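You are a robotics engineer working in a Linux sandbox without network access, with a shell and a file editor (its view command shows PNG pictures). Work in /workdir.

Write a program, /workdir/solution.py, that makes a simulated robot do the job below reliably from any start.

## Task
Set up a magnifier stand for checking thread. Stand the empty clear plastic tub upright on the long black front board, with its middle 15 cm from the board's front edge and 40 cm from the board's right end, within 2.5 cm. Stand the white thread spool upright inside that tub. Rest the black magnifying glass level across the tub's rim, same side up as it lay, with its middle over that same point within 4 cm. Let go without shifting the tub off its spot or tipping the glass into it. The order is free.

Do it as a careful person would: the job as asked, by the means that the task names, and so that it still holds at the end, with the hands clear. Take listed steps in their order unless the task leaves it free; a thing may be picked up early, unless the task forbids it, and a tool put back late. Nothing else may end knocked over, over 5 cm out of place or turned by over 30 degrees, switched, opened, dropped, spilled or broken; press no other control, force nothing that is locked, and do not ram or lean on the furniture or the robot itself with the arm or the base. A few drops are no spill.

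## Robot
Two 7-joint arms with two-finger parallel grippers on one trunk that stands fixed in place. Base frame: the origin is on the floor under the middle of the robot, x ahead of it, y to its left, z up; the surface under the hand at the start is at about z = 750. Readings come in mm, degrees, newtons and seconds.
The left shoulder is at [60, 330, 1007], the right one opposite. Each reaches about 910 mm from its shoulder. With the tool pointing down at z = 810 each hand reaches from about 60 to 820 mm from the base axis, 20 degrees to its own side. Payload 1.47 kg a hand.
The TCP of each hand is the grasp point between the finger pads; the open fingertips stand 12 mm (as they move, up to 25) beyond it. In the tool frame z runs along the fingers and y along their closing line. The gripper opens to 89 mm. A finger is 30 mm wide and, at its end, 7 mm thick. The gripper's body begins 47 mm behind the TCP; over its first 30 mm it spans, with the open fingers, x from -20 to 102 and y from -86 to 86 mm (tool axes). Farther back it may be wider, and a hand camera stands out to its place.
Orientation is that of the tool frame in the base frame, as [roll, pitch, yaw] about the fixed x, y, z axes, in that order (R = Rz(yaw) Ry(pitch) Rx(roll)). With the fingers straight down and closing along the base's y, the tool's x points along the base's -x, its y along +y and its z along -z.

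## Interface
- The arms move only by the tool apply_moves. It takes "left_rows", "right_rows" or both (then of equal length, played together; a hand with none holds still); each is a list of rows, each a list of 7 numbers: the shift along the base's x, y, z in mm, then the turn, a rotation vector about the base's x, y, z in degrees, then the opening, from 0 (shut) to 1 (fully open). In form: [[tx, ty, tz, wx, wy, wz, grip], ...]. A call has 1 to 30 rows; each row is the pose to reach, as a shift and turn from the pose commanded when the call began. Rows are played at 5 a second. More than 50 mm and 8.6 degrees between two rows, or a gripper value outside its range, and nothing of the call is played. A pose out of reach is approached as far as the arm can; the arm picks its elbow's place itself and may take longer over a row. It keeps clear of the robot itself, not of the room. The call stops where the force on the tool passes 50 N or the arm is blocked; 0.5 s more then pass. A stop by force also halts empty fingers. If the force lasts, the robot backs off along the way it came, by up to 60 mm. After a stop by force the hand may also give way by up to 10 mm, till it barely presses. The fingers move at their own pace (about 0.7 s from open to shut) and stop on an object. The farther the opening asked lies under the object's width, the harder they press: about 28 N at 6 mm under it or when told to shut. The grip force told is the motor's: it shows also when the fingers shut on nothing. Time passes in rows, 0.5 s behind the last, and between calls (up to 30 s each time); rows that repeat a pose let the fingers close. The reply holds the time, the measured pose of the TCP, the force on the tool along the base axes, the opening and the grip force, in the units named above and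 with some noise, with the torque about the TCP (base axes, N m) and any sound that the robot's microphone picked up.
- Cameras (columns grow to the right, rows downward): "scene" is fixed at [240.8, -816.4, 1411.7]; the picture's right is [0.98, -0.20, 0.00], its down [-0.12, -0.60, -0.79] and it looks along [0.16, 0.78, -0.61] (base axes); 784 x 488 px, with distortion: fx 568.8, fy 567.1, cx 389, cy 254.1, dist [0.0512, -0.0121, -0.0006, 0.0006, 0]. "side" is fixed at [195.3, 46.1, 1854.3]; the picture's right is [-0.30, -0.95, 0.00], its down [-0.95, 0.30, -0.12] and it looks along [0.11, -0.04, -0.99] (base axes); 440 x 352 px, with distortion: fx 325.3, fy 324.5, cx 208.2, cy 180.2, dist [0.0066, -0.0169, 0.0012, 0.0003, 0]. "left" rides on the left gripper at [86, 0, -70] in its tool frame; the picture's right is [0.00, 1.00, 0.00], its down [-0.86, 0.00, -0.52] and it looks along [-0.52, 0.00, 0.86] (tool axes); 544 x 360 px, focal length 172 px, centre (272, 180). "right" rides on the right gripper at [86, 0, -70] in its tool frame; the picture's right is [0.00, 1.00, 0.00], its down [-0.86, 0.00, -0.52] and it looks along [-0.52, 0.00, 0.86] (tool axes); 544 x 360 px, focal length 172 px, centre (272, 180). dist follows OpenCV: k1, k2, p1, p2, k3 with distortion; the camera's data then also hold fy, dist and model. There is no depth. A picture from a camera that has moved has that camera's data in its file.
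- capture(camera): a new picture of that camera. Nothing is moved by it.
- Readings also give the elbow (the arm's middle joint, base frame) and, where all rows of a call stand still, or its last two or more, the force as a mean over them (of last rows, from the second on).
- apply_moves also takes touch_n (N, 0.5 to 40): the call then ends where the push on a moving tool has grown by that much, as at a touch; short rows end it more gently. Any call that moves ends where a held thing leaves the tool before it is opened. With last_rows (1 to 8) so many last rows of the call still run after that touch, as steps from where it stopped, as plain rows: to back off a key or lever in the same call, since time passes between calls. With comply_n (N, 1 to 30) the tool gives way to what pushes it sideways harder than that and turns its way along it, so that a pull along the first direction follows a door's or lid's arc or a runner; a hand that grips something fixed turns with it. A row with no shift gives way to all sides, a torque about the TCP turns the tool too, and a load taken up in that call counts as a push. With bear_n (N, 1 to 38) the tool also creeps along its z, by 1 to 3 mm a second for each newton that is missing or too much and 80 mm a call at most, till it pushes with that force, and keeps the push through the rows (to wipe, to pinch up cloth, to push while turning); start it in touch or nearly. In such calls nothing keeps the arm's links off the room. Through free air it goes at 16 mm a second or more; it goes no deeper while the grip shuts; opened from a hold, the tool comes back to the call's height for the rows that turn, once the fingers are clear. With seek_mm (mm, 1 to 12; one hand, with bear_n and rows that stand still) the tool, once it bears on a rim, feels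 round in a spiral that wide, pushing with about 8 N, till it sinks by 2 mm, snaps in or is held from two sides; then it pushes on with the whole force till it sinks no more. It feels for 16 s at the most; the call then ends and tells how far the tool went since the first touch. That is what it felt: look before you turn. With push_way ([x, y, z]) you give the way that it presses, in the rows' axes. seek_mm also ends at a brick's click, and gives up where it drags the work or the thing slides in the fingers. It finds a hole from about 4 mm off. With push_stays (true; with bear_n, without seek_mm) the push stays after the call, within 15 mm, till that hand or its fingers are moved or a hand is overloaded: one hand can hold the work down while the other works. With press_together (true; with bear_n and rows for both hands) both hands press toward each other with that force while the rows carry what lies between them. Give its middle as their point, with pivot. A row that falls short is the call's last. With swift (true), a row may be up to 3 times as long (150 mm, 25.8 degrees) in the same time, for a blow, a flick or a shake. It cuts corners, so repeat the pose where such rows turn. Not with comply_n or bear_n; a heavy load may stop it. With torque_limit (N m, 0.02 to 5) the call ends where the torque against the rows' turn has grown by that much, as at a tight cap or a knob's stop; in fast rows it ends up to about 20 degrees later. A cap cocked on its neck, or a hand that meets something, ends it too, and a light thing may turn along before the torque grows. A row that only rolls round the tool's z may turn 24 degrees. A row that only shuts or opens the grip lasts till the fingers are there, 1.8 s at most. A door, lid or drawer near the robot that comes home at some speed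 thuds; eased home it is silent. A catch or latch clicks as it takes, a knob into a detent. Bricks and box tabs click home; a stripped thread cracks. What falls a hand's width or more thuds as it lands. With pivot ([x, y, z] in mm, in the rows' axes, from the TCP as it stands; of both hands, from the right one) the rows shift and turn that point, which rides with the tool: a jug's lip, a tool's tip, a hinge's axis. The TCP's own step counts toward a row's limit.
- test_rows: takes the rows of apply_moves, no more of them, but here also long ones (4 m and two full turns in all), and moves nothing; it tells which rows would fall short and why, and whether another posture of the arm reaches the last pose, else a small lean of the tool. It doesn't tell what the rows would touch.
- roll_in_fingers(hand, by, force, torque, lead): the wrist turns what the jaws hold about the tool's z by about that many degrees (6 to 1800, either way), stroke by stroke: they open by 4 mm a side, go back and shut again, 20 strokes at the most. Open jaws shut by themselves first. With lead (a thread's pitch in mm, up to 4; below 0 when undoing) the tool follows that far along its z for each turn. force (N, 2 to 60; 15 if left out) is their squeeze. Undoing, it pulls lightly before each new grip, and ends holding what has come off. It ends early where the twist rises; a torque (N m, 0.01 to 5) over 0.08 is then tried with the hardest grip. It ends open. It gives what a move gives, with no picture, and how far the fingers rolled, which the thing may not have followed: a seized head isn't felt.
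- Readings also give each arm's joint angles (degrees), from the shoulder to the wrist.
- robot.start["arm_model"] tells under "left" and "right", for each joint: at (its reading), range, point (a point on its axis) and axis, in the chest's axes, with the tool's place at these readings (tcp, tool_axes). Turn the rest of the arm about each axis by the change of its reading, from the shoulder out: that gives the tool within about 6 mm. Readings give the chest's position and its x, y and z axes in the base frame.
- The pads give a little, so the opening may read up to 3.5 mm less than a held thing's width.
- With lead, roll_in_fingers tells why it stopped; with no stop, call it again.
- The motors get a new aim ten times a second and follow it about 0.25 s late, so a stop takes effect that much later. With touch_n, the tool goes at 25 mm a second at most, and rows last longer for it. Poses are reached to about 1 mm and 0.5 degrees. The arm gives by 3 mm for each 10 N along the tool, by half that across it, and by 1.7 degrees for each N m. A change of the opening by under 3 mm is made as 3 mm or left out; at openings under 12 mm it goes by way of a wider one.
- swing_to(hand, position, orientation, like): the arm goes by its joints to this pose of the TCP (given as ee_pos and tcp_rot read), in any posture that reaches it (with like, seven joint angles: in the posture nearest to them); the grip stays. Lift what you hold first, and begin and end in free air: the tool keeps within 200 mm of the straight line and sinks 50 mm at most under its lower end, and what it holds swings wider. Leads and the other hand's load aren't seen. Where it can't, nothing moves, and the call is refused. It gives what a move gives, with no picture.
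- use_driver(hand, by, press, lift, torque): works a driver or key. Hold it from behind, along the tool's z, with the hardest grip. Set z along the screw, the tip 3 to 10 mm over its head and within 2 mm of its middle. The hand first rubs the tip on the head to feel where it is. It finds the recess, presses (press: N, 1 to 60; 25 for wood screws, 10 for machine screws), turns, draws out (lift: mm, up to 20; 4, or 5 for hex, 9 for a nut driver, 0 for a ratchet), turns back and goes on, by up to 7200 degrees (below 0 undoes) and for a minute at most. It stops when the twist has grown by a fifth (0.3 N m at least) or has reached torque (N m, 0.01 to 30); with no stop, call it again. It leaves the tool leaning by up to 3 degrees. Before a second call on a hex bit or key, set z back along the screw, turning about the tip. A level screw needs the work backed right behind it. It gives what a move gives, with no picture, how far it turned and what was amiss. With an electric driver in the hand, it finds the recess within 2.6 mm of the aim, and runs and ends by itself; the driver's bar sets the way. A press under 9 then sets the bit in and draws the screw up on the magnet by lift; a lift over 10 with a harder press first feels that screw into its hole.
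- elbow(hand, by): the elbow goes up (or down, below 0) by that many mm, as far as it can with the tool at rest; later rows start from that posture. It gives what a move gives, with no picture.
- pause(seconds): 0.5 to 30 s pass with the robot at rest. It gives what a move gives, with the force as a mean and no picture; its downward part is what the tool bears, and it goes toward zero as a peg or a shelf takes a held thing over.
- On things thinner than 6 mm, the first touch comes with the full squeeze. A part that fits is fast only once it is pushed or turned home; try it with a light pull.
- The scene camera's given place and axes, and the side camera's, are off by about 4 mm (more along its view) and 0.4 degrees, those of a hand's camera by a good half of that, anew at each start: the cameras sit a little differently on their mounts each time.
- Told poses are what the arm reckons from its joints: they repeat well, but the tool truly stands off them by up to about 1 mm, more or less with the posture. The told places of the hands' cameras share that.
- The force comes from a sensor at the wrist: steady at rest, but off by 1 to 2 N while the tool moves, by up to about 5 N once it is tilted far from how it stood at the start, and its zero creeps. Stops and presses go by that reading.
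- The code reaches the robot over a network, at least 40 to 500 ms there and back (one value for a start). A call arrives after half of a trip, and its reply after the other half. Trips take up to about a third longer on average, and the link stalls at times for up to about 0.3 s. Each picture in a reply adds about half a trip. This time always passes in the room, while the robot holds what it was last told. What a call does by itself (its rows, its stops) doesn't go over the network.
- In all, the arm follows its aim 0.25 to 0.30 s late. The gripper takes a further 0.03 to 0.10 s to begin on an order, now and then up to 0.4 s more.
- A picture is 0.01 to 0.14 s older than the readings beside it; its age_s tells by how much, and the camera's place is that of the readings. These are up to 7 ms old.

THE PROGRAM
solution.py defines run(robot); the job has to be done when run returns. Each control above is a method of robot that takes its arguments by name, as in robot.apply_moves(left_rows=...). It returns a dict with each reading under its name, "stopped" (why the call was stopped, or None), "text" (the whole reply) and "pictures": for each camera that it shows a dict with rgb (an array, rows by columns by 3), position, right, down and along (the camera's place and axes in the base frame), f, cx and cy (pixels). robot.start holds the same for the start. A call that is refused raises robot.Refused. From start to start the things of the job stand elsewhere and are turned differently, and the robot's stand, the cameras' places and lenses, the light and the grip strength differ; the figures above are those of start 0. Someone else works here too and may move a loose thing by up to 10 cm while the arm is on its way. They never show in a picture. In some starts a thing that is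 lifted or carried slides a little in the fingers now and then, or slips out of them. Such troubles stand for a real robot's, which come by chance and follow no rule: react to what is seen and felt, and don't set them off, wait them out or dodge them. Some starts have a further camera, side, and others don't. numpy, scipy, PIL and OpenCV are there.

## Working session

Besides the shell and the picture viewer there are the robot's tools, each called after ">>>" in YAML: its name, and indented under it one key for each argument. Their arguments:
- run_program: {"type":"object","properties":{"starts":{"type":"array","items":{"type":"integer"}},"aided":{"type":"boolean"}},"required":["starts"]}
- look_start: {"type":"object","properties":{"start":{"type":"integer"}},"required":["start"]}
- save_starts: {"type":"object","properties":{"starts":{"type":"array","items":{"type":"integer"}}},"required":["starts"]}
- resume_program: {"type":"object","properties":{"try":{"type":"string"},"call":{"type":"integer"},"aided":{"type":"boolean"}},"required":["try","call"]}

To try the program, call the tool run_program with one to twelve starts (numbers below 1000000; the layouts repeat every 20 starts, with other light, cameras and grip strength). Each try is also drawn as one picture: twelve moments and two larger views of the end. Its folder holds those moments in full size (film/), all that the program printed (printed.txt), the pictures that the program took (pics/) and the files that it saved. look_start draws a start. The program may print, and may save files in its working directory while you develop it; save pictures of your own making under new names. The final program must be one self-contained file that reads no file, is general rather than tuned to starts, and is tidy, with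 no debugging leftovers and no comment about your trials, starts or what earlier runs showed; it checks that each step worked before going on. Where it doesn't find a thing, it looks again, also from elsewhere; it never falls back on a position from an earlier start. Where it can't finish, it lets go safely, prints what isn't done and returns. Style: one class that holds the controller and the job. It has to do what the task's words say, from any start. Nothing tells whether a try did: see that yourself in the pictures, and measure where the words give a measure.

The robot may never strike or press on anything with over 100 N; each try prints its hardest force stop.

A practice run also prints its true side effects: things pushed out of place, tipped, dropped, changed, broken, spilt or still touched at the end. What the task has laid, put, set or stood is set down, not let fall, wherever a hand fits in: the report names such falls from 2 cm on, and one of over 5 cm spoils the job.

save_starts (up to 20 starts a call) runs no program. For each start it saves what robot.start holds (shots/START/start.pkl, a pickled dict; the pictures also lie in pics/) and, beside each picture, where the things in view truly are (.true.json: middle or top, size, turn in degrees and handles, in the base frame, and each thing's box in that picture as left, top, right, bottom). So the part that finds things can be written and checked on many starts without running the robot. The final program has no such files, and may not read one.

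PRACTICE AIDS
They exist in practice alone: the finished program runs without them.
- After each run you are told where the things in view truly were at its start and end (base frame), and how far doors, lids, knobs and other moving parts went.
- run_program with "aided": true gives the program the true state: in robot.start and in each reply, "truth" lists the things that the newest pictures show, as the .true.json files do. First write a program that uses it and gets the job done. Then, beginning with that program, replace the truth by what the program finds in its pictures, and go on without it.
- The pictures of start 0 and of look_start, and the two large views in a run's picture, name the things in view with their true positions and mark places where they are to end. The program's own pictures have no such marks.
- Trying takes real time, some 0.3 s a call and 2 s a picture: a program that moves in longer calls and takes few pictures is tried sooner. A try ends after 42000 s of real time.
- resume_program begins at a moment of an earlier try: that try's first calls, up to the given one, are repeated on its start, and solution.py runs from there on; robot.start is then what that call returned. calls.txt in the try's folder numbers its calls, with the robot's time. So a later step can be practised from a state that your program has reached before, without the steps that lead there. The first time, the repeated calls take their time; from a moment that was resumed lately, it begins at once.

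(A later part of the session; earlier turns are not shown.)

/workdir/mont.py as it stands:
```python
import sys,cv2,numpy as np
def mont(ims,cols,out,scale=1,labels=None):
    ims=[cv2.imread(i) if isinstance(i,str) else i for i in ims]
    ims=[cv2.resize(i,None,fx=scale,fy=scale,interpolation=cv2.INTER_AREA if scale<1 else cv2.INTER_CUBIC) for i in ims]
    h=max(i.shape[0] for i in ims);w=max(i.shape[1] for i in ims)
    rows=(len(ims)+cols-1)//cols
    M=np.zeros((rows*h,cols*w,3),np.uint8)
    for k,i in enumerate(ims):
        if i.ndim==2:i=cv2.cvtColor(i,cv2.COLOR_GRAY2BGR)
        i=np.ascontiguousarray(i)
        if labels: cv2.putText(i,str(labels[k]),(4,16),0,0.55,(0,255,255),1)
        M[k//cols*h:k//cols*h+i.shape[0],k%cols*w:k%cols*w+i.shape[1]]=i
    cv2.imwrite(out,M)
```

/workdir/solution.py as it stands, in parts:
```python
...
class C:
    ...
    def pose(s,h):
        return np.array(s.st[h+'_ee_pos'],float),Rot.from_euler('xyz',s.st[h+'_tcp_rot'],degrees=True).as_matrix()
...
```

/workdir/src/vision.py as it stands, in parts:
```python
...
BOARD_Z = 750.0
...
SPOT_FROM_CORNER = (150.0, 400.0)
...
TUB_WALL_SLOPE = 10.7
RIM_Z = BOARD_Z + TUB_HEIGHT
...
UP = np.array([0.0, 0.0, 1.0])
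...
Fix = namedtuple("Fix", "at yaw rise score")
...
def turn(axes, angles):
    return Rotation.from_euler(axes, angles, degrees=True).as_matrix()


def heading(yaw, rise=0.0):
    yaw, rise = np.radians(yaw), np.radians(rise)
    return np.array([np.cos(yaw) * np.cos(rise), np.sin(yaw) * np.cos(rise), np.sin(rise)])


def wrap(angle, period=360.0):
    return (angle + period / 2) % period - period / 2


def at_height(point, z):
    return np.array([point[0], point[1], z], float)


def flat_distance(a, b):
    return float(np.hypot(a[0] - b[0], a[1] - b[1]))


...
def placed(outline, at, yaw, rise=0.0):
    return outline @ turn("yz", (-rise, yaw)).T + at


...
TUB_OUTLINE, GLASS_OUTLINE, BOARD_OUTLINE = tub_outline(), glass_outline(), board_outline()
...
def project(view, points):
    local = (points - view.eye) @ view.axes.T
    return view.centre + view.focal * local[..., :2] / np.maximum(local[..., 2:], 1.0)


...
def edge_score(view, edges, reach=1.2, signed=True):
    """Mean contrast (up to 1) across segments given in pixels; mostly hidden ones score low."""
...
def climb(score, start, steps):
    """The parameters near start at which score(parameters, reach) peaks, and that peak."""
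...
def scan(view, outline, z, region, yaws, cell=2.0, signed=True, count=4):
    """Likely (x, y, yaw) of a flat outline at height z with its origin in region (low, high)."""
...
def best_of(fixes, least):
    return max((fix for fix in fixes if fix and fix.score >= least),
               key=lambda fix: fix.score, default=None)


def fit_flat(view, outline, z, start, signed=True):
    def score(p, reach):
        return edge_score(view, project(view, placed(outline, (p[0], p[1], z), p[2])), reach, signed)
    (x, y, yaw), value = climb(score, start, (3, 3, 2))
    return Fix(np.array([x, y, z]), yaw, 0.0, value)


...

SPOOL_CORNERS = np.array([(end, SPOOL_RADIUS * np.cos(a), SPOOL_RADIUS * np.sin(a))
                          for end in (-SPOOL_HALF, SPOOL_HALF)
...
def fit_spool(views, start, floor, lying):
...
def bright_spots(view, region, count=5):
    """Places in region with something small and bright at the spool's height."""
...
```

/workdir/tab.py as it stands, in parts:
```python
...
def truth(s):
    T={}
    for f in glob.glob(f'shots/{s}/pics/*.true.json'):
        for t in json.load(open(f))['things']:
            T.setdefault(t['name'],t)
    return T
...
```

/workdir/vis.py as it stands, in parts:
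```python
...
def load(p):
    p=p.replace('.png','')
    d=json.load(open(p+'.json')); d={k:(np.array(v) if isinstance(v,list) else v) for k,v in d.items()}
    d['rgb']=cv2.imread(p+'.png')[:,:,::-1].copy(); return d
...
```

View /workdir/v/a.png

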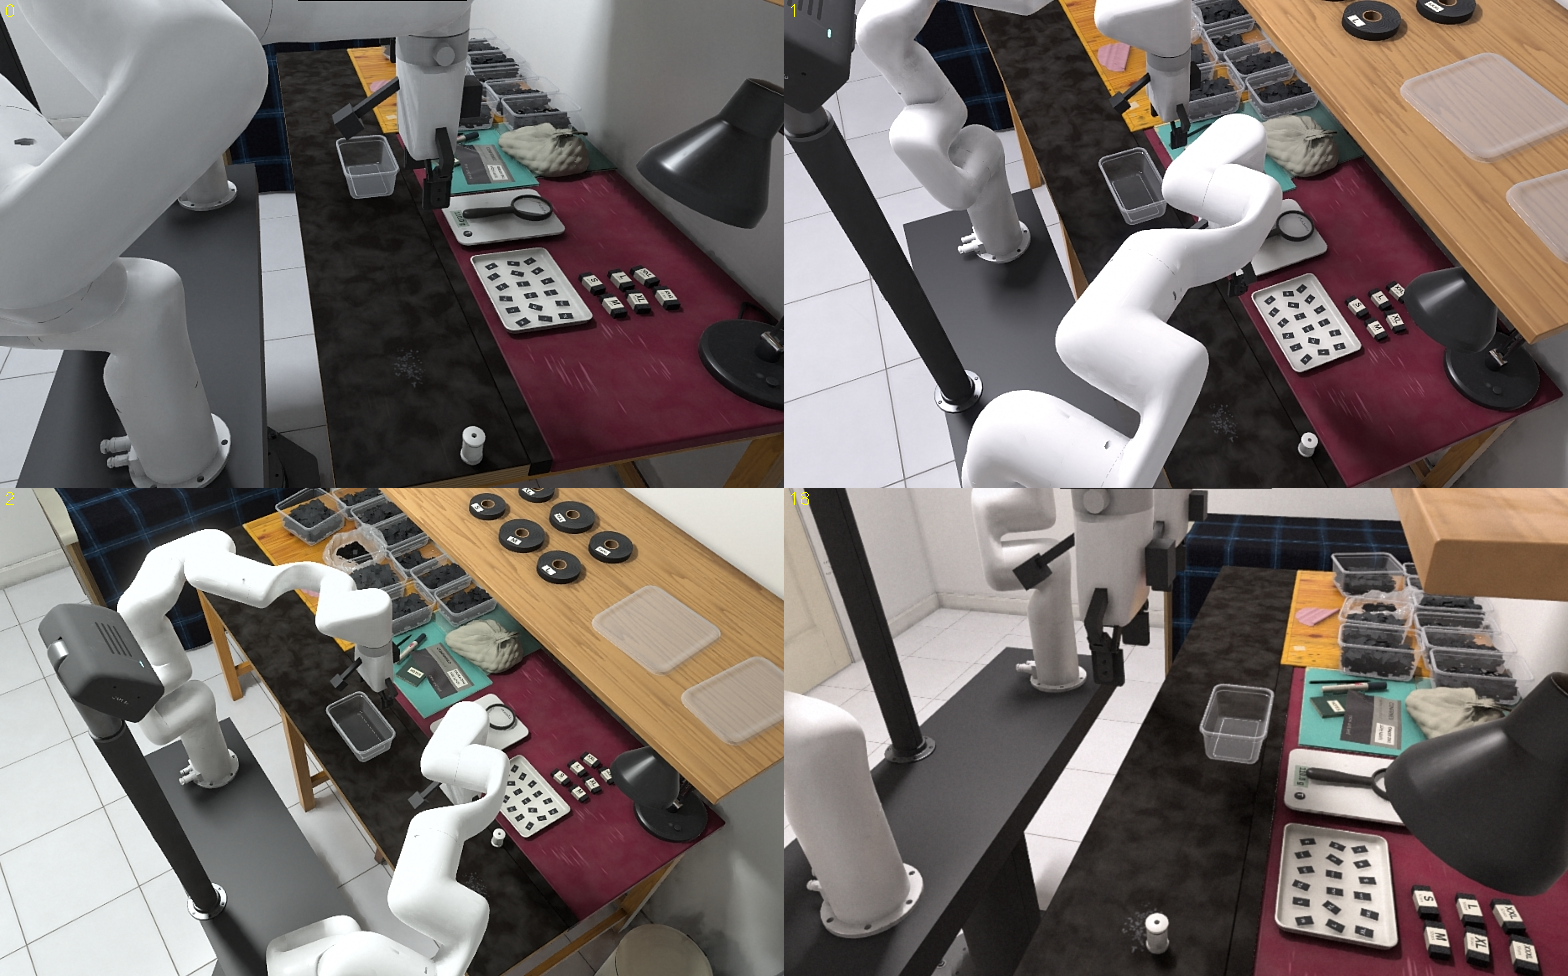

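```bash
cd /workdir; cat > lamp.py <<'E'
import pickle,numpy as np; from tab import truth
def tri(obs):
    A=np.zeros((3,3));b=np.zeros(3)
    for s,(u,v) in obs.items():
        c=pickle.load(open(f'shots/{s}/start.pkl','rb'))['pictures']['scene']
        o=c['position']-(np.array(truth(s)['dark front board']['top'])-(125,845,750))
        d=c['along']+c['right']*(u-c['cx'])/c['f']+c['down']*(v-c['cy'])/c['f']; d/=np.linalg.norm(d)
        M=np.eye(3)-np.outer(d,d);A+=M;b+=M@o
    return np.linalg.solve(A,b).round()
print('relative to board corner')
print('lamp front',tri({0:(638,168),1:(1382-784,300),2:(611,772-488),18:(1386-784,770-488)}))
print('shelf corner',tri({1:(1533-784,336),2:(720,800-488),18:(1438-784,541-488)}), tri({1:(1525-784,343),2:(715,805-488),18:(1424-784,592-488)}))
E
python3 lamp.py
```

```text
relative to board corner
lamp front [ 374.  133. 1091.]
shelf corner [ 330.  -69. 1326.] [ 330.  -68. 1308.]
```

```bash
cd /workdir; python3 - <<'E'
s=open('src/vision.py').read()
a=s.index('def fit_flat('); b=s.index('SPOOL_CORNERS =')
s=s[:a]+'''def outline_score(view, outline, at, yaw, rise=0.0, reach=1.2, thick=0.0, signed=True):
    """How well an outline fits at a pose. thick is the half height of a dark thing's sides
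    (below 0 for a bright thing): their top shows on the far side, their foot on the near side."""
    edges = placed(outline, at, yaw, rise)
    way, sight = edges[:, 1] - edges[:, 0], edges[:, 0] - view.eye
    away = np.cross(way, sight)[:, 2] / np.linalg.norm(way, axis=1) / np.linalg.norm(sight, axis=1)
    edges[:, :, 2] += thick * np.tanh(4 * away)[:, None]
    return edge_score(view, project(view, edges), reach, signed)


def fit_level(view, outline, z, start, free_z=0.0, **style):
    """Fit an outline lying level, from start (x, y, yaw), within about free_z of the height z."""
    def score(p, reach):
        return outline_score(view, outline, middle(p), p[2], reach=reach, **style)

    def middle(p):
        point = at_height(p, z)
        return point + (view.eye - point) * free_z * np.tanh(p[3] / 8) / (view.eye[2] - z)
    p, value = climb(score, (*start, 0), (3, 3, 2, 3))
    return Fix(middle(p), p[2], 0.0, value)


def find_board(view, region):
    """The board's front right corner; its yaw heads from the front edge to the back."""
    fixes = []
    for start in scan(view, BOARD_OUTLINE, BOARD_Z, region, np.arange(-20.0, 21), cell=4.0):
        fix = fit_level(view, BOARD_OUTLINE, BOARD_Z, start)
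        weaker = min(outline_score(view, edge, fix.at, fix.yaw) for edge in np.split(BOARD_OUTLINE, 2))
        fixes.append(fix._replace(score=weaker))
    return best_of(fixes, 0.4)


def find_tub(view, region, lift=0.0):
    """The middle of the tub's rim; its yaw heads across the tub."""
    z = RIM_Z - 2 + lift
    starts = scan(view, TUB_OUTLINE, z, region, np.arange(-90.0, 90, 3))
    return best_of((fit_level(view, TUB_OUTLINE, z, start, 12, thick=-2) for start in starts), 0.4)


def find_glass(view, region, z, signed=True):
    starts = scan(view, GLASS_OUTLINE, z, region, np.arange(-180.0, 180, 4), signed=signed)
    return best_of((fit_level(view, GLASS_OUTLINE, z, start, 12, thick=4, signed=signed)
                    for start in starts), 0.4)


'''+s[b:]
s+='''

def find_spool(view, region, floor=BOARD_Z):
    return best_of((fit_spool([view], spot, floor, False) for spot in bright_spots(view, region)), 0.6)


def around(point, radius):
    return np.asarray(point)[:2] - radius, np.asarray(point)[:2] + radius
'''
open('src/vision.py','w').write(s)
E
cat > src/job.py <<'E'


# ---------------------------------------------------------------- the job

SIDE = {"left": 1, "right": -1}
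FULL_OPEN = 89.0
TOOL_DOWN = np.diag([-1.0, 1.0, -1.0])
TRAVEL_Z = 890.0


class Trouble(Exception):
    """A step did not go as planned."""


class MagnifierStand:
    def __init__(self, robot):
        self.robot = robot
        self.state = robot.start
        self.opening = {hand: FULL_OPEN for hand in SIDE}

    def position(self, hand):
        return np.array(self.state[f"{hand}_ee_pos"], float)

    def tool(self, hand):
        return turn("xyz", self.state[f"{hand}_tcp_rot"])

    def width(self, hand):
        return self.state[f"{hand}_grip_width"]

    def attitude(self, hand):
        yaw, pitch, roll = Rotation.from_matrix(self.tool(hand) @ TOOL_DOWN).as_euler("ZYX", True)
        middle = 110 * SIDE[hand]
        return np.array([middle + wrap(yaw - middle), pitch, roll])

    def move(self, hand, to=None, attitude=None, opening=None, step=40.0, rest=0, touch=None):
        if opening is not None:
            self.opening[hand] = opening
        start, begin = self.position(hand), self.attitude(hand)
        shift = np.zeros(3) if to is None else np.asarray(to, float) - start
        swing = np.zeros(3) if attitude is None else np.asarray(attitude, float) - begin
        count = int(max(np.linalg.norm(shift) / step, np.abs(swing).sum() / 7)) + 1
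        parts = np.r_[np.arange(1, count + 1) / count, np.ones(rest)]
        for batch in np.array_split(parts, -(-len(parts) // 24)):
            here, axes = self.position(hand), self.tool(hand)
            rows = []
            for part in batch:
                aim = turn("ZYX", begin + part * swing) @ TOOL_DOWN
                rows.append([*(start + part * shift - here).tolist(),
                             *Rotation.from_matrix(aim @ axes.T).as_rotvec(True).tolist(),
                             self.opening[hand] / FULL_OPEN])
            options = {"touch_n": touch} if touch else {}
            self.state = self.robot.apply_moves(**{f"{hand}_rows": rows}, **options)
            if self.state["stopped"]:
                return False
        return True

    def look(self, hand):
        picture = self.robot.capture(camera=hand)["pictures"][hand]
        return make_view(picture, self.position(hand), self.tool(hand), self.width(hand))

    def park(self, hand):
        self.move(hand, (320, 380 * SIDE[hand], 990), (20 * SIDE[hand], 0, 0), FULL_OPEN)

    def run(self):
        self.park("right")
        view = self.look("right")
        board = find_board(view, (np.array([100, -700]), np.array([450, -200])))
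        spot = placed(np.array([*SPOT_FROM_CORNER, 0]), board.at, board.yaw)
        region = (board.at - (20, 20, 0), board.at + (300, 1100, 0))
        spool = find_spool(view, region)
        self.move("left", (400, 280, 980), (0, 0, 0))
        view = self.look("left")
        tub = find_tub(view, region)
        hand = "left"
        for _ in range(3):
            at = at_height(tub.at + 56 * heading(tub.yaw), RIM_Z - 2)
            att = (tub.yaw + 90, 0, TUB_WALL_SLOPE)
            up = turn("ZYX", att)[:, 2]
            self.move(hand, at + 70 * up, att, 45)
            old, tub = tub, find_tub(self.look(hand), around(tub.at, 130))
            if flat_distance(old.at, tub.at) < 10:
                break
        at = at_height(tub.at + 56 * heading(tub.yaw), RIM_Z - 2)
        att = (tub.yaw + 90, 0, TUB_WALL_SLOPE)
        self.move(hand, at + 40 * up, att)
        self.move(hand, at, att, step=5, touch=4)
        self.move(hand, opening=0, rest=2)
        find_tub(self.look(hand), around(tub.at, 30))
        self.move(hand, at + 18 * UP, att, step=6)
        goal = at_height(spot + 56 * heading(board.yaw), RIM_Z - 2)
        att = (board.yaw + 90, 0, TUB_WALL_SLOPE)
        self.move(hand, goal + 18 * UP, att, step=20)
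        find_tub(self.look(hand), around(spot, 30), 18)
        self.move(hand, goal - 4 * UP, att, step=3, touch=3)
        self.move(hand, opening=40, rest=1)
        self.move(hand, self.position(hand) + 80 * up, att, step=20)
        tub = find_tub(self.look(hand), around(spot, 130))
        self.park("left")
        hand = "right"
        att = (-10, 0, 0)
        for _ in range(3):
            self.move(hand, at_height(spool.at, 860), att, 70)
            old, spool = spool, find_spool(self.look(hand), around(spool.at, 130))
            if flat_distance(old.at, spool.at) < 10:
                break
        self.move(hand, at_height(spool.at, 825), att)
        self.move(hand, at_height(spool.at, 788), att, step=5, touch=4)
        self.move(hand, opening=15, rest=2)
        self.look(hand)
        self.move(hand, at_height(spool.at, 803), att, step=6)
        way = at_height(spool.at - tub.at, 0)
        side = tub.at + way * min(1, 140 / np.linalg.norm(way))
        self.move(hand, at_height(side, 803), (0, 0, 0), step=20)
        self.move(hand, at_height(side, 872), step=15)
        self.move(hand, at_height(tub.at, 872), (0, 0, 0), step=20)
        self.look(hand)
        self.move(hand, at_height(tub.at, 812), step=15)
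        self.move(hand, at_height(tub.at, 787), (0, 0, 0), step=3, touch=3)
        self.move(hand, opening=50, rest=1)
        self.move(hand, at_height(tub.at, 900), step=20)
        view = self.look(hand)
        find_tub(view, around(spot, 130))
        find_spool(view, around(spot, 80), 754)
        self.park("right")
        hand = "left"
        self.move(hand, (board.at[0] + 300, 100, 930), (0, 0, 0))
        glass = find_glass(self.look(hand), (board.at + (200, 200, 0), board.at + (600, 900, 0)), 772)
        for _ in range(3):
            self.move(hand, at_height(glass.at - 14 * heading(glass.yaw), 860), (glass.yaw, 0, 0))
            old, glass = glass, find_glass(self.look(hand), around(glass.at, 130), 772)
            if flat_distance(old.at, glass.at) < 10:
                break
        at = at_height(glass.at - 14 * heading(glass.yaw), 789.5)
        att = (glass.yaw, 0, 0)
        self.move(hand, at + 25 * UP, att, 50)
        self.move(hand, at, att, step=4, touch=3)
        self.move(hand, opening=0, rest=2)
        self.look(hand)
        self.move(hand, at_height(at, 868), att, step=12)
        goal = at_height(tub.at - 14 * heading(tub.yaw), 842.5)
        self.move(hand, at_height(goal, 868), (tub.yaw, 0, 0), step=20)
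        self.look(hand)
        self.move(hand, goal - 4 * UP, step=3, touch=3)
        self.move(hand, opening=45, rest=1)
        self.move(hand, at_height(goal, 900), step=15)
        self.move(hand, at_height(goal + (40, 80, 0), 930), opening=FULL_OPEN)
        view = self.look(hand)
        find_tub(view, around(spot, 130))
        find_spool(view, around(spot, 80), 754)
        find_glass(view, around(spot, 80), 825)
        find_glass(view, around(spot, 80), 825, False)
        self.park(hand)


def run(robot):
    MagnifierStand(robot).run()
E
cat > src/debug.py <<'E'


# ======== practice-only logging
_T = {}
_NAMES = {'weighing tub': 'tub', 'thread spool': 'spool', 'magnifying glass': 'glass', 'dark front board': 'board'}
_VIEWS = []
class _Log:
    def __init__(s, r):
        s.r = r; s.start = r.start; s.Refused = r.Refused; s.n = 0; s.note(r.start)
    def note(s, st):
        for t in st.get('truth') or []:
            n = _NAMES.get(t['name'])
            if n:
                v = (t.get('centre') or (np.array(t['top']) - (125, 845, 0)).tolist(), t.get('yaw'), t.get('tilt'))
                if _T.get(n) != v: print('        true', n, *v)
                _T[n] = v
    def __getattr__(s, name):
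        f = getattr(s.r, name)
        def g(**kw):
            st = f(**kw); s.n += 1
            if name == 'capture': print(s.n, 'capture', kw['camera'])
            elif name == 'test_rows': print(s.n, 'test', st['text'][:150])
            else:
                for h in ('left', 'right'):
                    if h + '_rows' in kw or kw.get('hand') == h:
                        extra = [l for l in st['text'].split('\n') if not l.startswith(('left', 'right', 'chest', 'clock', 'stopped'))]
                        print(s.n, h[0].upper(), st['clock'], st[h + '_ee_pos'], st[h + '_tcp_rot'], 'F', st[h + '_ft_force'], 'w', st[h + '_grip_width'], 'J', [round(j) for j in st[h + '_joint angles']], (st['stopped'] or '').replace('the force on the tool changed by as much as was asked', 'TOUCH').split('; the commanded')[0], extra or '')
            s.note(st)
            return st
        return g
def _spy(name):
    f = globals()['find_' + name]
    def g(*a, **k):
        fix = f(*a, **k); t = _T.get(name)
        if fix is None: print('    FIND', name, 'none')
        else: print('    FIND', name, fix.at.round(1), 'yaw %.1f rise %.0f score %.2f' % fix[1:4], '' if t is None else 'err %s' % (fix.at - t[0] - (0, 0, 31 * (name == 'tub'))).round(1))
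        return fix
    globals()['find_' + name] = g
for _n in _NAMES.values(): _spy(_n)
_make_view = make_view
def make_view(picture, *a):
    _VIEWS.append((picture, a, dict(_T)))
    return _make_view(picture, *a)
_run = run
def run(robot):
    import pickle
    try: _run(_Log(robot))
    finally: pickle.dump(_VIEWS, open('views.pkl', 'wb'))
E
cat src/vision.py src/job.py src/debug.py > solution.py; python3 -c "import solution"
```

```text
(no output)
```

>>> run_program:
  starts: [1,2,6,13]
  aided: true

```text
start 1: the program crashed; ended at 13 s after 8 calls; force stops 0; side effects: none; picture: runs/006_start1/film.png
truly, at the start (base frame, mm): weighing tub middle [379.0, 333.0, 783.0], turned 0.0 degrees; dark front board top [325.0, 405.0, 750.0], turned -90.0 degrees; thread spool middle [447.0, -354.0, 771.0], turned -19.0 degrees; empty tub top [379.0, 333.0, 754.0], turned 0.0 degrees; magnifying glass middle [620.0, 100.0, 772.0], turned 0.0 degrees; kitchen scale tare button middle [519.0, 45.0, 764.0], slid to -0.0 (shut 0.0, open 2.0); size label middle [531.0, -135.0, 749.0], turned -16.0 degrees; size label middle [532.0, -165.0, 749.0], turned 0.0 degrees; size label middle [536.0, -104.0, 749.0], turned 21.0 degrees; tape roll middle [670.0, 260.0, 1327.0], turned -94.0 degrees; size label middle [531.0, -75.0, 749.0], turned 26.0 degrees; tape roll middle [670.0, 145.0, 1327.0], turned -71.0 degrees; size label middle [538.0, -195.0, 749.0], turned 20.0 degrees; kitchen scale middle [605.0, 100.0, 754.0], turned -90.0 degrees; size label middle [537.0, -45.0, 749.0], turned 19.0 degrees; size label middle [572.0, -165.0, 749.0], turned -34.0 degrees
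truly, at the end (base frame, mm): weighing tub middle [379.0, 333.0, 783.0], turned 0.0 degrees; dark front board top [325.0, 405.0, 750.0], turned -90.0 degrees; thread spool middle [447.0, -354.0, 771.0], turned -19.0 degrees; empty tub top [379.0, 333.0, 754.0], turned 0.0 degrees; magnifying glass middle [620.0, 100.0, 772.0], turned 0.0 degrees; S and M label tub middle [662.0, 565.0, 790.0], turned -93.0 degrees; marker cap middle [660.0, 464.0, 759.0], turned -70.0 degrees; pen middle [587.0, 480.0, 753.0], turned 14.0 degrees; marker middle [606.0, 445.0, 759.0], turned -70.0 degrees; ledger middle [627.0, 384.0, 747.0], turned -90.0 degrees; notebook middle [585.0, 373.0, 754.0], turned -158.0 degrees; L label tub middle [661.0, 722.0, 790.0], turned -98.0 degrees; plastic mailer middle [648.0, 337.0, 753.0], its own corners [[601.0, 436.0, 761.0], [584.0, 248.0, 750.0], [694.0, 238.0, 750.0], [710.0, 427.0, 750.0]], 100% lying open; 6XL label tub middle [855.0, 499.0, 783.0], turned -91.0 degrees; 5XL label tub middle [852.0, 625.0, 783.0], turned -90.0 degrees; order book middle [849.0, 400.0, 747.0], turned -90.0 degrees
truly, parts that move: kitchen scale tare button slides from 0 (shut) to 2 (open) mm: -0 at the start, -0 to -0 on the way, -0 at the end
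        true tub [379.0, 333.0, 783.0] 0.0 0
        true board [200.0, -440.0, 750.0] -90.0 None
        true spool [447.0, -354.0, 771.0] -19.0 0
        true glass [620.0, 100.0, 772.0] 0.0 0
1 R 2.1 [319.3, -380.1, 989.7] [179.6, -0.1, 160.1] F [0.5, 0.5, -0.2] w 88.9 J [36, -55, -34, 148, -27, 82, -142]  
2 capture right
    FIND board [ 441.7 -437.9  750. ] yaw -0.0 rise 0 score 0.43 err [241.7   2.1   0. ]
    FIND spool [ 442.8 -355.3  771.5] yaw 0.0 rise 90 score 0.88 err [-4.2 -1.3  0.5]
3 L 4.2 [399.6, 280.5, 980.1] [-179.9, 0.0, 179.9] F [-0.7, -0.2, 0.1] w 88.9 J [33, -27, -22, 139, -10, 67, -162]  
4 capture left
    FIND tub [660.9 569.9 807.5] yaw -1.2 rise 0 score 0.43 err [281.9 236.9  -6.5]
5 L 8.9 [697.6, 539.8, 892.3] [170.2, 0.0, -99.5] F [-0.2, 0.0, -0.2] w 44.8 J [-11, 68, -28, 24, 20, 99, -122]  
6 capture left
    FIND tub [640.8 462.8 810.2] yaw 88.0 rise 0 score 0.46 err [261.8 129.8  -3.8]
7 L 13.2 [643.1, 531.8, 883.0] [169.4, -0.1, -2.2] F [-0.2, -0.5, -0.5] w 44.8 J [3, 42, -37, 78, 35, 75, -42]  
8 capture left
    FIND tub none
Traceback (most recent call last):
  File "solution.py", line 505, in run
    try: _run(_Log(robot))
         ~~~~^^^^^^^^^^^^^
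  File "solution.py", line 458, in run
    MagnifierStand(robot).run()
    ~~~~~~~~~~~~~~~~~~~~~~~~~^^
  File "solution.py", line 383, in run
    if flat_distance(old.at, tub.at) < 10:
                             ^^^^^^
AttributeError: 'NoneType' object has no attribute 'at'

start 2: the program crashed; ended at 36 s after 25 calls; force stops 0; side effects: thread spool is still touched; picture: runs/006_start2/film.png
truly, at the start (base frame, mm): weighing tub middle [432.0, 208.0, 783.0], turned 0.0 degrees; dark front board top [425.0, 355.0, 750.0], turned -90.0 degrees; thread spool middle [544.0, -238.0, 771.0], turned 180.0 degrees; empty tub top [432.0, 208.0, 754.0], turned 0.0 degrees; magnifying glass middle [720.0, 50.0, 772.0], turned 0.0 degrees; kitchen scale tare button middle [619.0, -5.0, 764.0], slid to -0.0 (shut 0.0, open 2.0); size label middle [632.0, -215.0, 749.0], turned 0.0 degrees; size label middle [631.0, -185.0, 749.0], turned -16.0 degrees; size label middle [638.0, -245.0, 749.0], turned 20.0 degrees; size label middle [636.0, -154.0, 749.0], turned 21.0 degrees; kitchen scale middle [705.0, 50.0, 754.0], turned -90.0 degrees; size label middle [631.0, -125.0, 749.0], turned 26.0 degrees; size label middle [637.0, -95.0, 749.0], turned 19.0 degrees; size label middle [672.0, -215.0, 749.0], turned -34.0 degrees; notebook middle [685.0, 323.0, 754.0], turned -158.0 degrees; size label middle [676.0, -186.0, 749.0], turned 1.0 degrees
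truly, at the end (base frame, mm): weighing tub middle [386.0, 145.0, 783.0], turned 0.0 degrees; dark front board top [425.0, 355.0, 750.0], turned -90.0 degrees; thread spool middle [544.0, -239.0, 786.0], turned 180.0 degrees; empty tub top [386.0, 145.0, 754.0], turned 0.0 degrees; magnifying glass middle [720.0, 50.0, 772.0], turned 0.0 degrees; size label middle [632.0, -215.0, 749.0], turned 0.0 degrees; size label middle [638.0, -245.0, 749.0], turned 20.0 degrees; size label middle [631.0, -185.0, 749.0], turned -16.0 degrees; size label middle [636.0, -154.0, 749.0], turned 21.0 degrees; size label middle [672.0, -215.0, 749.0], turned -34.0 degrees; size label middle [677.0, -245.0, 749.0], turned -21.0 degrees; size label middle [676.0, -186.0, 749.0], turned 1.0 degrees; size label middle [631.0, -125.0, 749.0], turned 26.0 degrees; sorting tray middle [675.0, -170.0, 753.0], turned -90.0 degrees; size label middle [675.0, -154.0, 749.0], turned -2.0 degrees; size label middle [713.0, -245.0, 749.0], turned -8.0 degrees
truly, parts that move: kitchen scale tare button slides from 0 (shut) to 2 (open) mm: -0 at the start, -0 to -0 on the way, -0 at the end
L 11.6 [492.2, 207.1, 813.9] [169.3, 0.2, -90.2] F [0.3, 0.0, 0.4] w 45.3 J [58, 23, -45, 121, 22, 56, -92]  
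        true tub [386.0, 145.0, 783.0] 0.0 0
9 L 13.2 [492.1, 207.2, 814.0] [169.4, 0.2, -90.2] F [0.0, 0.2, 0.1] w 0.0 J [58, 23, -45, 121, 22, 56, -92]  
10 capture left
    FIND tub none
11 L 14.8 [493.1, 208.2, 832.2] [169.2, -0.3, -90.1] F [-0.2, -0.1, -0.4] w 0.0 J [58, 20, -46, 120, 20, 58, -90]  
12 L 18.6 [510.8, -92.5, 831.6] [169.4, 0.3, -90.1] F [0.3, 0.5, 0.1] w 0.0 J [61, 48, -31, 74, 30, 74, -64]  
13 capture left
    FIND tub none
14 L 21.3 [509.8, -92.3, 810.3] [169.1, -0.2, -90.7] F [0.0, 0.5, -0.2] w 0.0 J [62, 50, -32, 75, 32, 72, -66]  
15 L 22.6 [509.9, -92.4, 810.3] [169.1, -0.2, -90.7] F [0.0, 0.4, -0.3] w 40.0 J [62, 50, -32, 75, 32, 72, -66]  
16 L 24.2 [524.6, -92.0, 889.1] [169.5, 0.0, -90.1] F [-0.1, 0.3, -0.2] w 40.0 J [59, 47, -32, 66, 29, 83, -63]  
17 capture left
    FIND tub none
18 L 28.2 [319.6, 379.4, 989.4] [-179.8, -0.1, -160.1] F [0.3, -0.2, 0.0] w 88.7 J [49, -63, -41, 146, -36, 90, -132]  
19 R 30.4 [549.1, -237.9, 860.1] [180.0, -0.2, 170.2] F [0.0, 0.2, 0.2] w 70.1 J [127, -34, -109, 117, -39, 58, -132]  
20 capture right
    FIND spool [ 546.9 -239.2  771.5] yaw 0.0 rise 90 score 0.88 err [ 2.9 -1.2  0.5]
21 R 31.4 [547.0, -239.4, 824.6] [179.9, 0.1, 169.7] F [0.2, -0.1, 0.2] w 70.1 J [129, -37, -113, 119, -43, 54, -129]  
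22 R 33.6 [546.2, -238.9, 787.9] [179.9, 0.0, 170.2] F [-0.1, 0.0, 0.2] w 70.1 J [133, -40, -119, 120, -47, 50, -127]  
23 R 35.2 [546.8, -238.9, 788.2] [179.9, 0.1, 170.2] F [0.0, -0.1, 0.1] w 27.3 J [133, -40, -119, 120, -47, 50, -127]  
        true spool [544.0, -239.0, 772.0] 180.0 0
24 capture right
25 R 36.5 [547.5, -239.6, 802.8] [179.9, 0.1, 170.1] F [-0.1, -0.1, 0.2] w 27.3 J [131, -39, -116, 119, -46, 51, -128]  
        true spool [544.0, -239.0, 786.0] 180.0 0
Traceback (most recent call last):
  File "solution.py", line 505, in run
    try: _run(_Log(robot))
         ~~~~^^^^^^^^^^^^^
  File "solution.py", line 458, in run
    MagnifierStand(robot).run()
    ~~~~~~~~~~~~~~~~~~~~~~~~~^^
  File "solution.py", line 413, in run
    way = at_height(spool.at - tub.at, 0)
                               ^^^^^^
AttributeError: 'NoneType' object has no attribute 'at'

start 6: the program ran to its end; ended at 83 s after 52 calls; force stops 0; side effects: none; picture: runs/006_start6/film.png
truly, at the start (base frame, mm): weighing tub middle [531.0, 335.0, 783.0], turned 0.0 degrees; dark front board top [425.0, 405.0, 750.0], turned -90.0 degrees; thread spool middle [499.0, -384.0, 771.0], turned -70.0 degrees; empty tub top [531.0, 335.0, 754.0], turned 0.0 degrees; magnifying glass middle [720.0, 100.0, 772.0], turned 0.0 degrees; kitchen scale tare button middle [619.0, 45.0, 764.0], slid to -0.0 (shut 0.0, open 2.0); kitchen scale middle [705.0, 100.0, 754.0], turned -90.0 degrees; notebook middle [685.0, 373.0, 754.0], turned -158.0 degrees; size label middle [637.0, -45.0, 749.0], turned 19.0 degrees; size label middle [632.0, -165.0, 749.0], turned 0.0 degrees; size label middle [631.0, -135.0, 749.0], turned -16.0 degrees; size label middle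 [638.0, -195.0, 749.0], turned 20.0 degrees; size label middle [636.0, -104.0, 749.0], turned 21.0 degrees; size label middle [631.0, -74.0, 749.0], turned 26.0 degrees
truly, at the end (base frame, mm): weighing tub middle [451.0, -47.0, 783.0], turned 0.0 degrees; dark front board top [425.0, 405.0, 750.0], turned -90.0 degrees; thread spool middle [451.0, -44.0, 775.0], turned -60.0 degrees; empty tub top [451.0, -47.0, 754.0], turned 0.0 degrees; magnifying glass middle [450.0, -43.0, 825.0], turned 0.0 degrees; notebook middle [685.0, 373.0, 754.0], turned -158.0 degrees; size label middle [638.0, -195.0, 749.0], turned 20.0 degrees; pen middle [687.0, 480.0, 753.0], turned 14.0 degrees; marker middle [706.0, 445.0, 759.0], turned -70.0 degrees; size label middle [632.0, -165.0, 749.0], turned 0.0 degrees
truly, parts that move: kitchen scale tare button slides from 0 (shut) to 2 (open) mm: -0 at the start, -0 to -0 on the way, -0 at the end
 w 49.9 J [160, -35, -122, 122, -42, 46, -114]  
33 R 52.6 [451.8, -43.0, 900.8] [-179.9, 0.0, 179.6] F [-0.1, 0.0, 0.0] w 49.9 J [147, -24, -105, 118, -28, 58, -123]  
34 capture right
    FIND tub [447.2 -48.6 820.2] yaw -0.0 rise 0 score 0.79 err [-3.8 -1.6  6.2]
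    FIND spool none
35 R 55.7 [319.7, -380.7, 989.4] [-179.8, 0.0, 160.2] F [-0.1, 0.2, -0.1] w 89.0 J [54, -66, -43, 146, -39, 93, -128]  
36 L 59.1 [599.0, 100.5, 930.6] [179.8, -0.1, 180.0] F [-0.1, 0.0, -0.2] w 89.0 J [49, 28, -32, 91, 15, 67, -167]  
37 capture left
    FIND glass [724.9  99.2 766.1] yaw -0.4 rise 0 score 0.75 err [ 4.9 -0.8 -5.9]
38 L 61.4 [711.3, 99.1, 860.5] [-179.7, 0.0, 179.6] F [-0.2, -0.2, -0.5] w 89.0 J [33, 56, -27, 55, 23, 74, -170]  
39 capture left
    FIND glass [723.3 100.3 765.6] yaw -0.2 rise 0 score 0.75 err [ 3.3  0.3 -6.4]
40 L 63.7 [709.4, 100.5, 813.4] [179.7, 0.0, 179.6] F [0.2, 0.1, -0.3] w 49.9 J [33, 58, -26, 59, 23, 68, -171]  
41 L 65.5 [709.1, 99.6, 789.4] [-179.8, -0.1, -179.9] F [0.0, 0.0, -0.4] w 49.9 J [34, 60, -27, 60, 26, 66, -172]  
42 L 67.1 [709.2, 99.6, 789.6] [-179.8, -0.1, -179.9] F [-0.2, 0.0, -0.5] w 19.2 J [34, 60, -27, 60, 26, 66, -172]  
43 capture left
44 L 69.2 [708.8, 100.6, 867.7] [179.7, -0.1, 179.6] F [-0.3, 0.0, -1.6] w 19.2 J [33, 55, -27, 55, 22, 75, -170]  
        true glass [720.0, 101.0, 850.0] 0.0 1
45 L 73.0 [438.6, -43.3, 868.2] [-179.6, 0.3, -179.9] F [0.1, -0.1, -1.3] w 19.2 J [74, 20, -32, 111, 14, 52, -145]  
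        true glass [450.0, -43.0, 851.0] 0.0 0
46 capture left
47 L 75.7 [438.5, -42.9, 842.2] [-179.6, 0.2, -179.9] F [-0.5, 0.0, -1.3] w 19.2 J [72, 23, -30, 112, 15, 48, -146] stopped in row 10 (left hand): TOUCH 
        true glass [450.0, -43.0, 825.0] 0.0 0
48 L 76.9 [438.4, -43.0, 842.2] [-179.6, 0.2, -179.9] F [-0.4, -0.1, -0.3] w 45.1 J [72, 23, -30, 112, 15, 48, -146]  
49 L 78.3 [438.2, -43.3, 900.3] [-179.6, 0.3, -179.9] F [-0.4, 0.0, -0.3] w 45.1 J [73, 17, -31, 109, 11, 56, -143]  
50 L 79.5 [477.5, 36.4, 929.3] [-179.6, 0.2, -179.6] F [-0.1, 0.1, -0.4] w 89.0 J [66, 11, -33, 112, 7, 59, -150]  
51 capture left
    FIND tub [452.4 -43.9 816.9] yaw -0.0 rise 0 score 0.73 err [1.4 3.1 2.9]
    FIND spool none
    FIND glass [515.6   8.2 822.1] yaw -101.5 rise 0 score 0.46 err [65.6 51.2 -2.9]
    FIND glass [511.8  10.8 825.6] yaw -99.7 rise 0 score 0.58 err [61.8 53.8  0.6]
52 L 83.5 [320.1, 380.4, 990.2] [179.9, 0.1, -160.1] F [-0.2, 0.1, -0.5] w 89.0 J [39, -56, -36, 147, -29, 84, -140]

start 13: the program ran to its end; ended at 83 s after 52 calls; force stops 0; side effects: none; picture: runs/006_start13/film.png
truly, at the start (base frame, mm): weighing tub middle [422.0, 181.0, 783.0], turned 0.0 degrees; dark front board top [375.0, 355.0, 750.0], turned -90.0 degrees; thread spool middle [265.0, -89.0, 771.0], turned -90.0 degrees; empty tub top [422.0, 181.0, 754.0], turned 0.0 degrees; magnifying glass middle [670.0, 50.0, 772.0], turned 0.0 degrees; size label middle [582.0, -215.0, 749.0], turned 0.0 degrees; size label middle [581.0, -185.0, 749.0], turned -16.0 degrees; size label middle [588.0, -245.0, 749.0], turned 20.0 degrees; size label middle [586.0, -154.0, 749.0], turned 21.0 degrees; size label middle [581.0, -125.0, 749.0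], turned 26.0 degrees; size label middle [622.0, -215.0, 749.0], turned -34.0 degrees; size label middle [587.0, -95.0, 749.0], turned 19.0 degrees; size label middle [627.0, -245.0, 749.0], turned -21.0 degrees; size label middle [626.0, -186.0, 749.0], turned 1.0 degrees; sorting tray middle [625.0, -170.0, 753.0], turned -90.0 degrees; size label middle [625.0, -154.0, 749.0], turned -2.0 degrees
truly, at the end (base frame, mm): weighing tub middle [393.0, -69.0, 783.0], turned 0.0 degrees; dark front board top [375.0, 355.0, 750.0], turned -90.0 degrees; thread spool middle [399.0, -70.0, 775.0], turned -80.0 degrees; empty tub top [393.0, -69.0, 754.0], turned 0.0 degrees; magnifying glass middle [398.0, -73.0, 825.0], turned 0.0 degrees; size label middle [588.0, -245.0, 749.0], turned 20.0 degrees; size label middle [582.0, -215.0, 749.0], turned 0.0 degrees; pen middle [637.0, 430.0, 753.0], turned 14.0 degrees; notebook middle [635.0, 323.0, 754.0], turned -158.0 degrees; marker middle [656.0, 395.0, 759.0], turned -70.0 degrees; size label middle [581.0, -185.0, 749.0], turned -16.0 degrees; size label middle [627.0, -245.0, 749.0], turned -21.0 degrees; size label middle [622.0, -215.0, 749.0], turned -34.0 degrees; size label middle [586.0, -154.0, 749.0], turned 21.0 degrees; ledger middle [677.0, 334.0, 747.0], turned -90.0 degrees; size label middle [626.0, -186.0, 749.0], turned 1.0 degrees
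truly, parts that move: kitchen scale tare button slides from 0 (shut) to 2 (open) mm: -0 at the start, -0 to -0 on the way, -0 at the end
79.9, -0.2, -179.8] F [-0.2, 0.1, -0.3] w 50.0 J [87, -6, -49, 133, -5, 51, -138]  
34 capture right
    FIND tub [387.5 -69.2 817.3] yaw 0.0 rise 0 score 0.78 err [-5.5 -0.2  3.3]
    FIND spool none
35 R 53.8 [320.2, -379.1, 989.3] [179.8, -0.2, 160.0] F [-0.1, -0.2, -0.3] w 88.7 J [47, -61, -40, 146, -34, 88, -134]  
36 L 57.3 [547.0, 100.8, 929.6] [179.9, 0.1, -180.0] F [0.3, 0.1, 0.0] w 88.7 J [73, 24, -56, 104, 22, 64, -170]  
37 capture left
    FIND glass [669.6  48.6 768.9] yaw -0.0 rise 0 score 0.78 err [-0.4 -1.4 -3.1]
38 L 59.7 [655.9, 48.2, 860.9] [-180.0, -0.2, 179.9] F [0.3, -0.1, 0.6] w 88.7 J [51, 52, -43, 70, 34, 71, -171]  
39 capture left
    FIND glass [668.4  49.3 770.9] yaw -0.0 rise 0 score 0.78 err [-1.6 -0.7 -1.1]
40 L 62.2 [654.2, 48.2, 814.3] [-179.9, 0.0, 179.9] F [0.4, -0.2, 0.0] w 49.7 J [51, 54, -40, 73, 35, 65, -172]  
41 L 64.2 [654.2, 50.1, 789.6] [-179.9, 0.0, 179.9] F [0.1, 0.2, 0.3] w 49.7 J [51, 56, -41, 74, 38, 63, -174]  
42 L 65.9 [654.1, 50.2, 789.7] [-179.9, 0.0, 179.9] F [0.2, -0.2, 0.2] w 20.0 J [51, 56, -41, 74, 38, 63, -174]  
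43 capture left
44 L 68.4 [654.4, 48.9, 867.7] [-180.0, 0.3, -180.0] F [0.0, -0.1, -1.2] w 20.0 J [51, 50, -42, 71, 33, 71, -171]  
        true glass [670.0, 49.0, 850.0] 0.0 0
45 L 72.1 [382.4, -70.6, 868.2] [179.9, -0.3, -179.4] F [0.5, 0.3, -1.1] w 20.0 J [99, 24, -53, 114, 24, 54, -145]  
        true glass [398.0, -71.0, 850.0] 0.0 1
46 capture left
        true glass [398.0, -72.0, 851.0] 0.0 1
47 L 75.1 [381.3, -72.0, 842.1] [179.9, -0.3, -179.5] F [0.0, 0.0, -1.1] w 20.0 J [97, 26, -50, 115, 26, 51, -146] stopped in row 10 (left hand): TOUCH 
        true glass [397.0, -72.0, 825.0] 0.0 1
48 L 76.6 [381.5, -72.3, 842.1] [179.9, -0.3, -179.5] F [0.1, -0.1, 0.0] w 44.8 J [97, 26, -50, 115, 26, 51, -146]  
        true glass [398.0, -73.0, 825.0] 0.0 0
49 L 78.1 [381.1, -71.5, 900.3] [179.9, -0.3, -179.5] F [0.1, -0.1, -0.2] w 44.8 J [99, 20, -53, 112, 19, 57, -142]  
50 L 79.4 [421.7, 8.6, 929.3] [-180.0, -0.3, -179.2] F [0.2, -0.4, -0.1] w 88.7 J [99, 10, -60, 117, 10, 59, -145]  
51 capture left
    FIND tub [390.9 -66.9 818.9] yaw 0.2 rise 0 score 0.71 err [-2.1  2.1  4.9]
    FIND spool none
    FIND glass [ 454.3 -126.2  825.4] yaw 96.1 rise 0 score 0.45 err [ 56.3 -53.2   0.4]
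    FIND glass [395.2 -73.2 824.8] yaw 0.1 rise 0 score 0.62 err [-2.8 -0.2 -0.2]
52 L 83.3 [319.7, 379.4, 990.2] [-179.9, 0.4, -160.1] F [0.0, 0.2, 0.0] w 88.7 J [53, -66, -42, 146, -38, 92, -129]
```

```bash
cd /workdir; for s in 2 6 13; do echo == $s; grep -E "FIND" runs/006_start$s/printed.txt | head -8; done; ls runs/006_start13; python3 -c "
from mont import *; import glob
f=[sorted(glob.glob(f'runs/006_start{s}/pics/*.png'))[4] for s in (1,2,6,13)]
f+=[sorted(glob.glob(f'runs/006_start{s}/pics/*.png'))[k] for s in (6,13) for k in (7,-6,-2,-1)]
mont(f,4,'v/a.png',0.85,[i[8:] for i in f])"
```

```text
== 2
    FIND board [ 301.4 -491.1  750. ] yaw -0.4 rise 0 score 0.84 err [ 1.4 -1.1  0. ]
    FIND spool [ 549.2 -237.8  771.5] yaw 0.0 rise 90 score 0.78 err [5.2 0.2 0.5]
    FIND tub [430.7 207.9 821.8] yaw -0.5 rise 0 score 0.81 err [-1.3 -0.1  7.8]
    FIND tub [436.7 208.  817.3] yaw -0.1 rise 0 score 0.74 err [ 4.7 -0.   3.3]
    FIND tub none
    FIND tub none
    FIND tub none
    FIND spool [ 546.9 -239.2  771.5] yaw 0.0 rise 90 score 0.88 err [ 2.9 -1.2  0.5]
== 6
    FIND board [ 299.7 -442.6  750. ] yaw -0.0 rise 0 score 0.82 err [-0.3 -2.6  0. ]
    FIND spool [ 499.9 -388.   771.5] yaw 0.0 rise 90 score 0.88 err [ 0.9 -4.   0.5]
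    FIND tub [528.6 334.2 818.5] yaw -0.3 rise 0 score 0.64 err [-2.4 -0.8  4.5]
    FIND tub [532.2 338.1 814.9] yaw 0.3 rise 0 score 0.76 err [1.2 3.1 0.9]
    FIND tub [530.1 338.  812.7] yaw 0.3 rise 0 score 0.61 err [-1.9  3.  -2.3]
    FIND tub [452.3 -42.7 833.2] yaw 0.1 rise 0 score 0.59 err [2.3 3.3 0.2]
    FIND tub [452.2 -43.3 815.7] yaw -0.0 rise 0 score 0.79 err [1.2 3.7 1.7]
    FIND spool [ 499.5 -386.2  771.5] yaw 0.0 rise 90 score 0.87 err [ 0.5 -2.2  0.5]
== 13
    FIND board [ 247.1 -487.   750. ] yaw 0.1 rise 0 score 0.84 err [-2.9  3.   0. ]
    FIND spool [260.7 -85.5 771.5] yaw 0.0 rise 90 score 0.64 err [-4.3  3.5  0.5]
    FIND tub [416.9 182.7 820.4] yaw 0.0 rise 0 score 0.83 err [-5.1  1.7  6.4]
    FIND tub [423.8 178.8 817.2] yaw 0.0 rise 0 score 0.78 err [ 1.8 -2.2  3.2]
    FIND tub [422.4 179.4 814.8] yaw -0.2 rise 0 score 0.59 err [-1.6 -1.6  0.8]
    FIND tub none
    FIND tub [395.6 -71.5 817.9] yaw 0.5 rise 0 score 0.80 err [ 2.6 -2.5  3.9]
    FIND spool [262.3 -89.2 771.5] yaw 0.0 rise 90 score 0.90 err [-2.7 -0.2  0.5]
calls.txt
film
film.png
pics
printed.txt
solution.py
views.pkl
```

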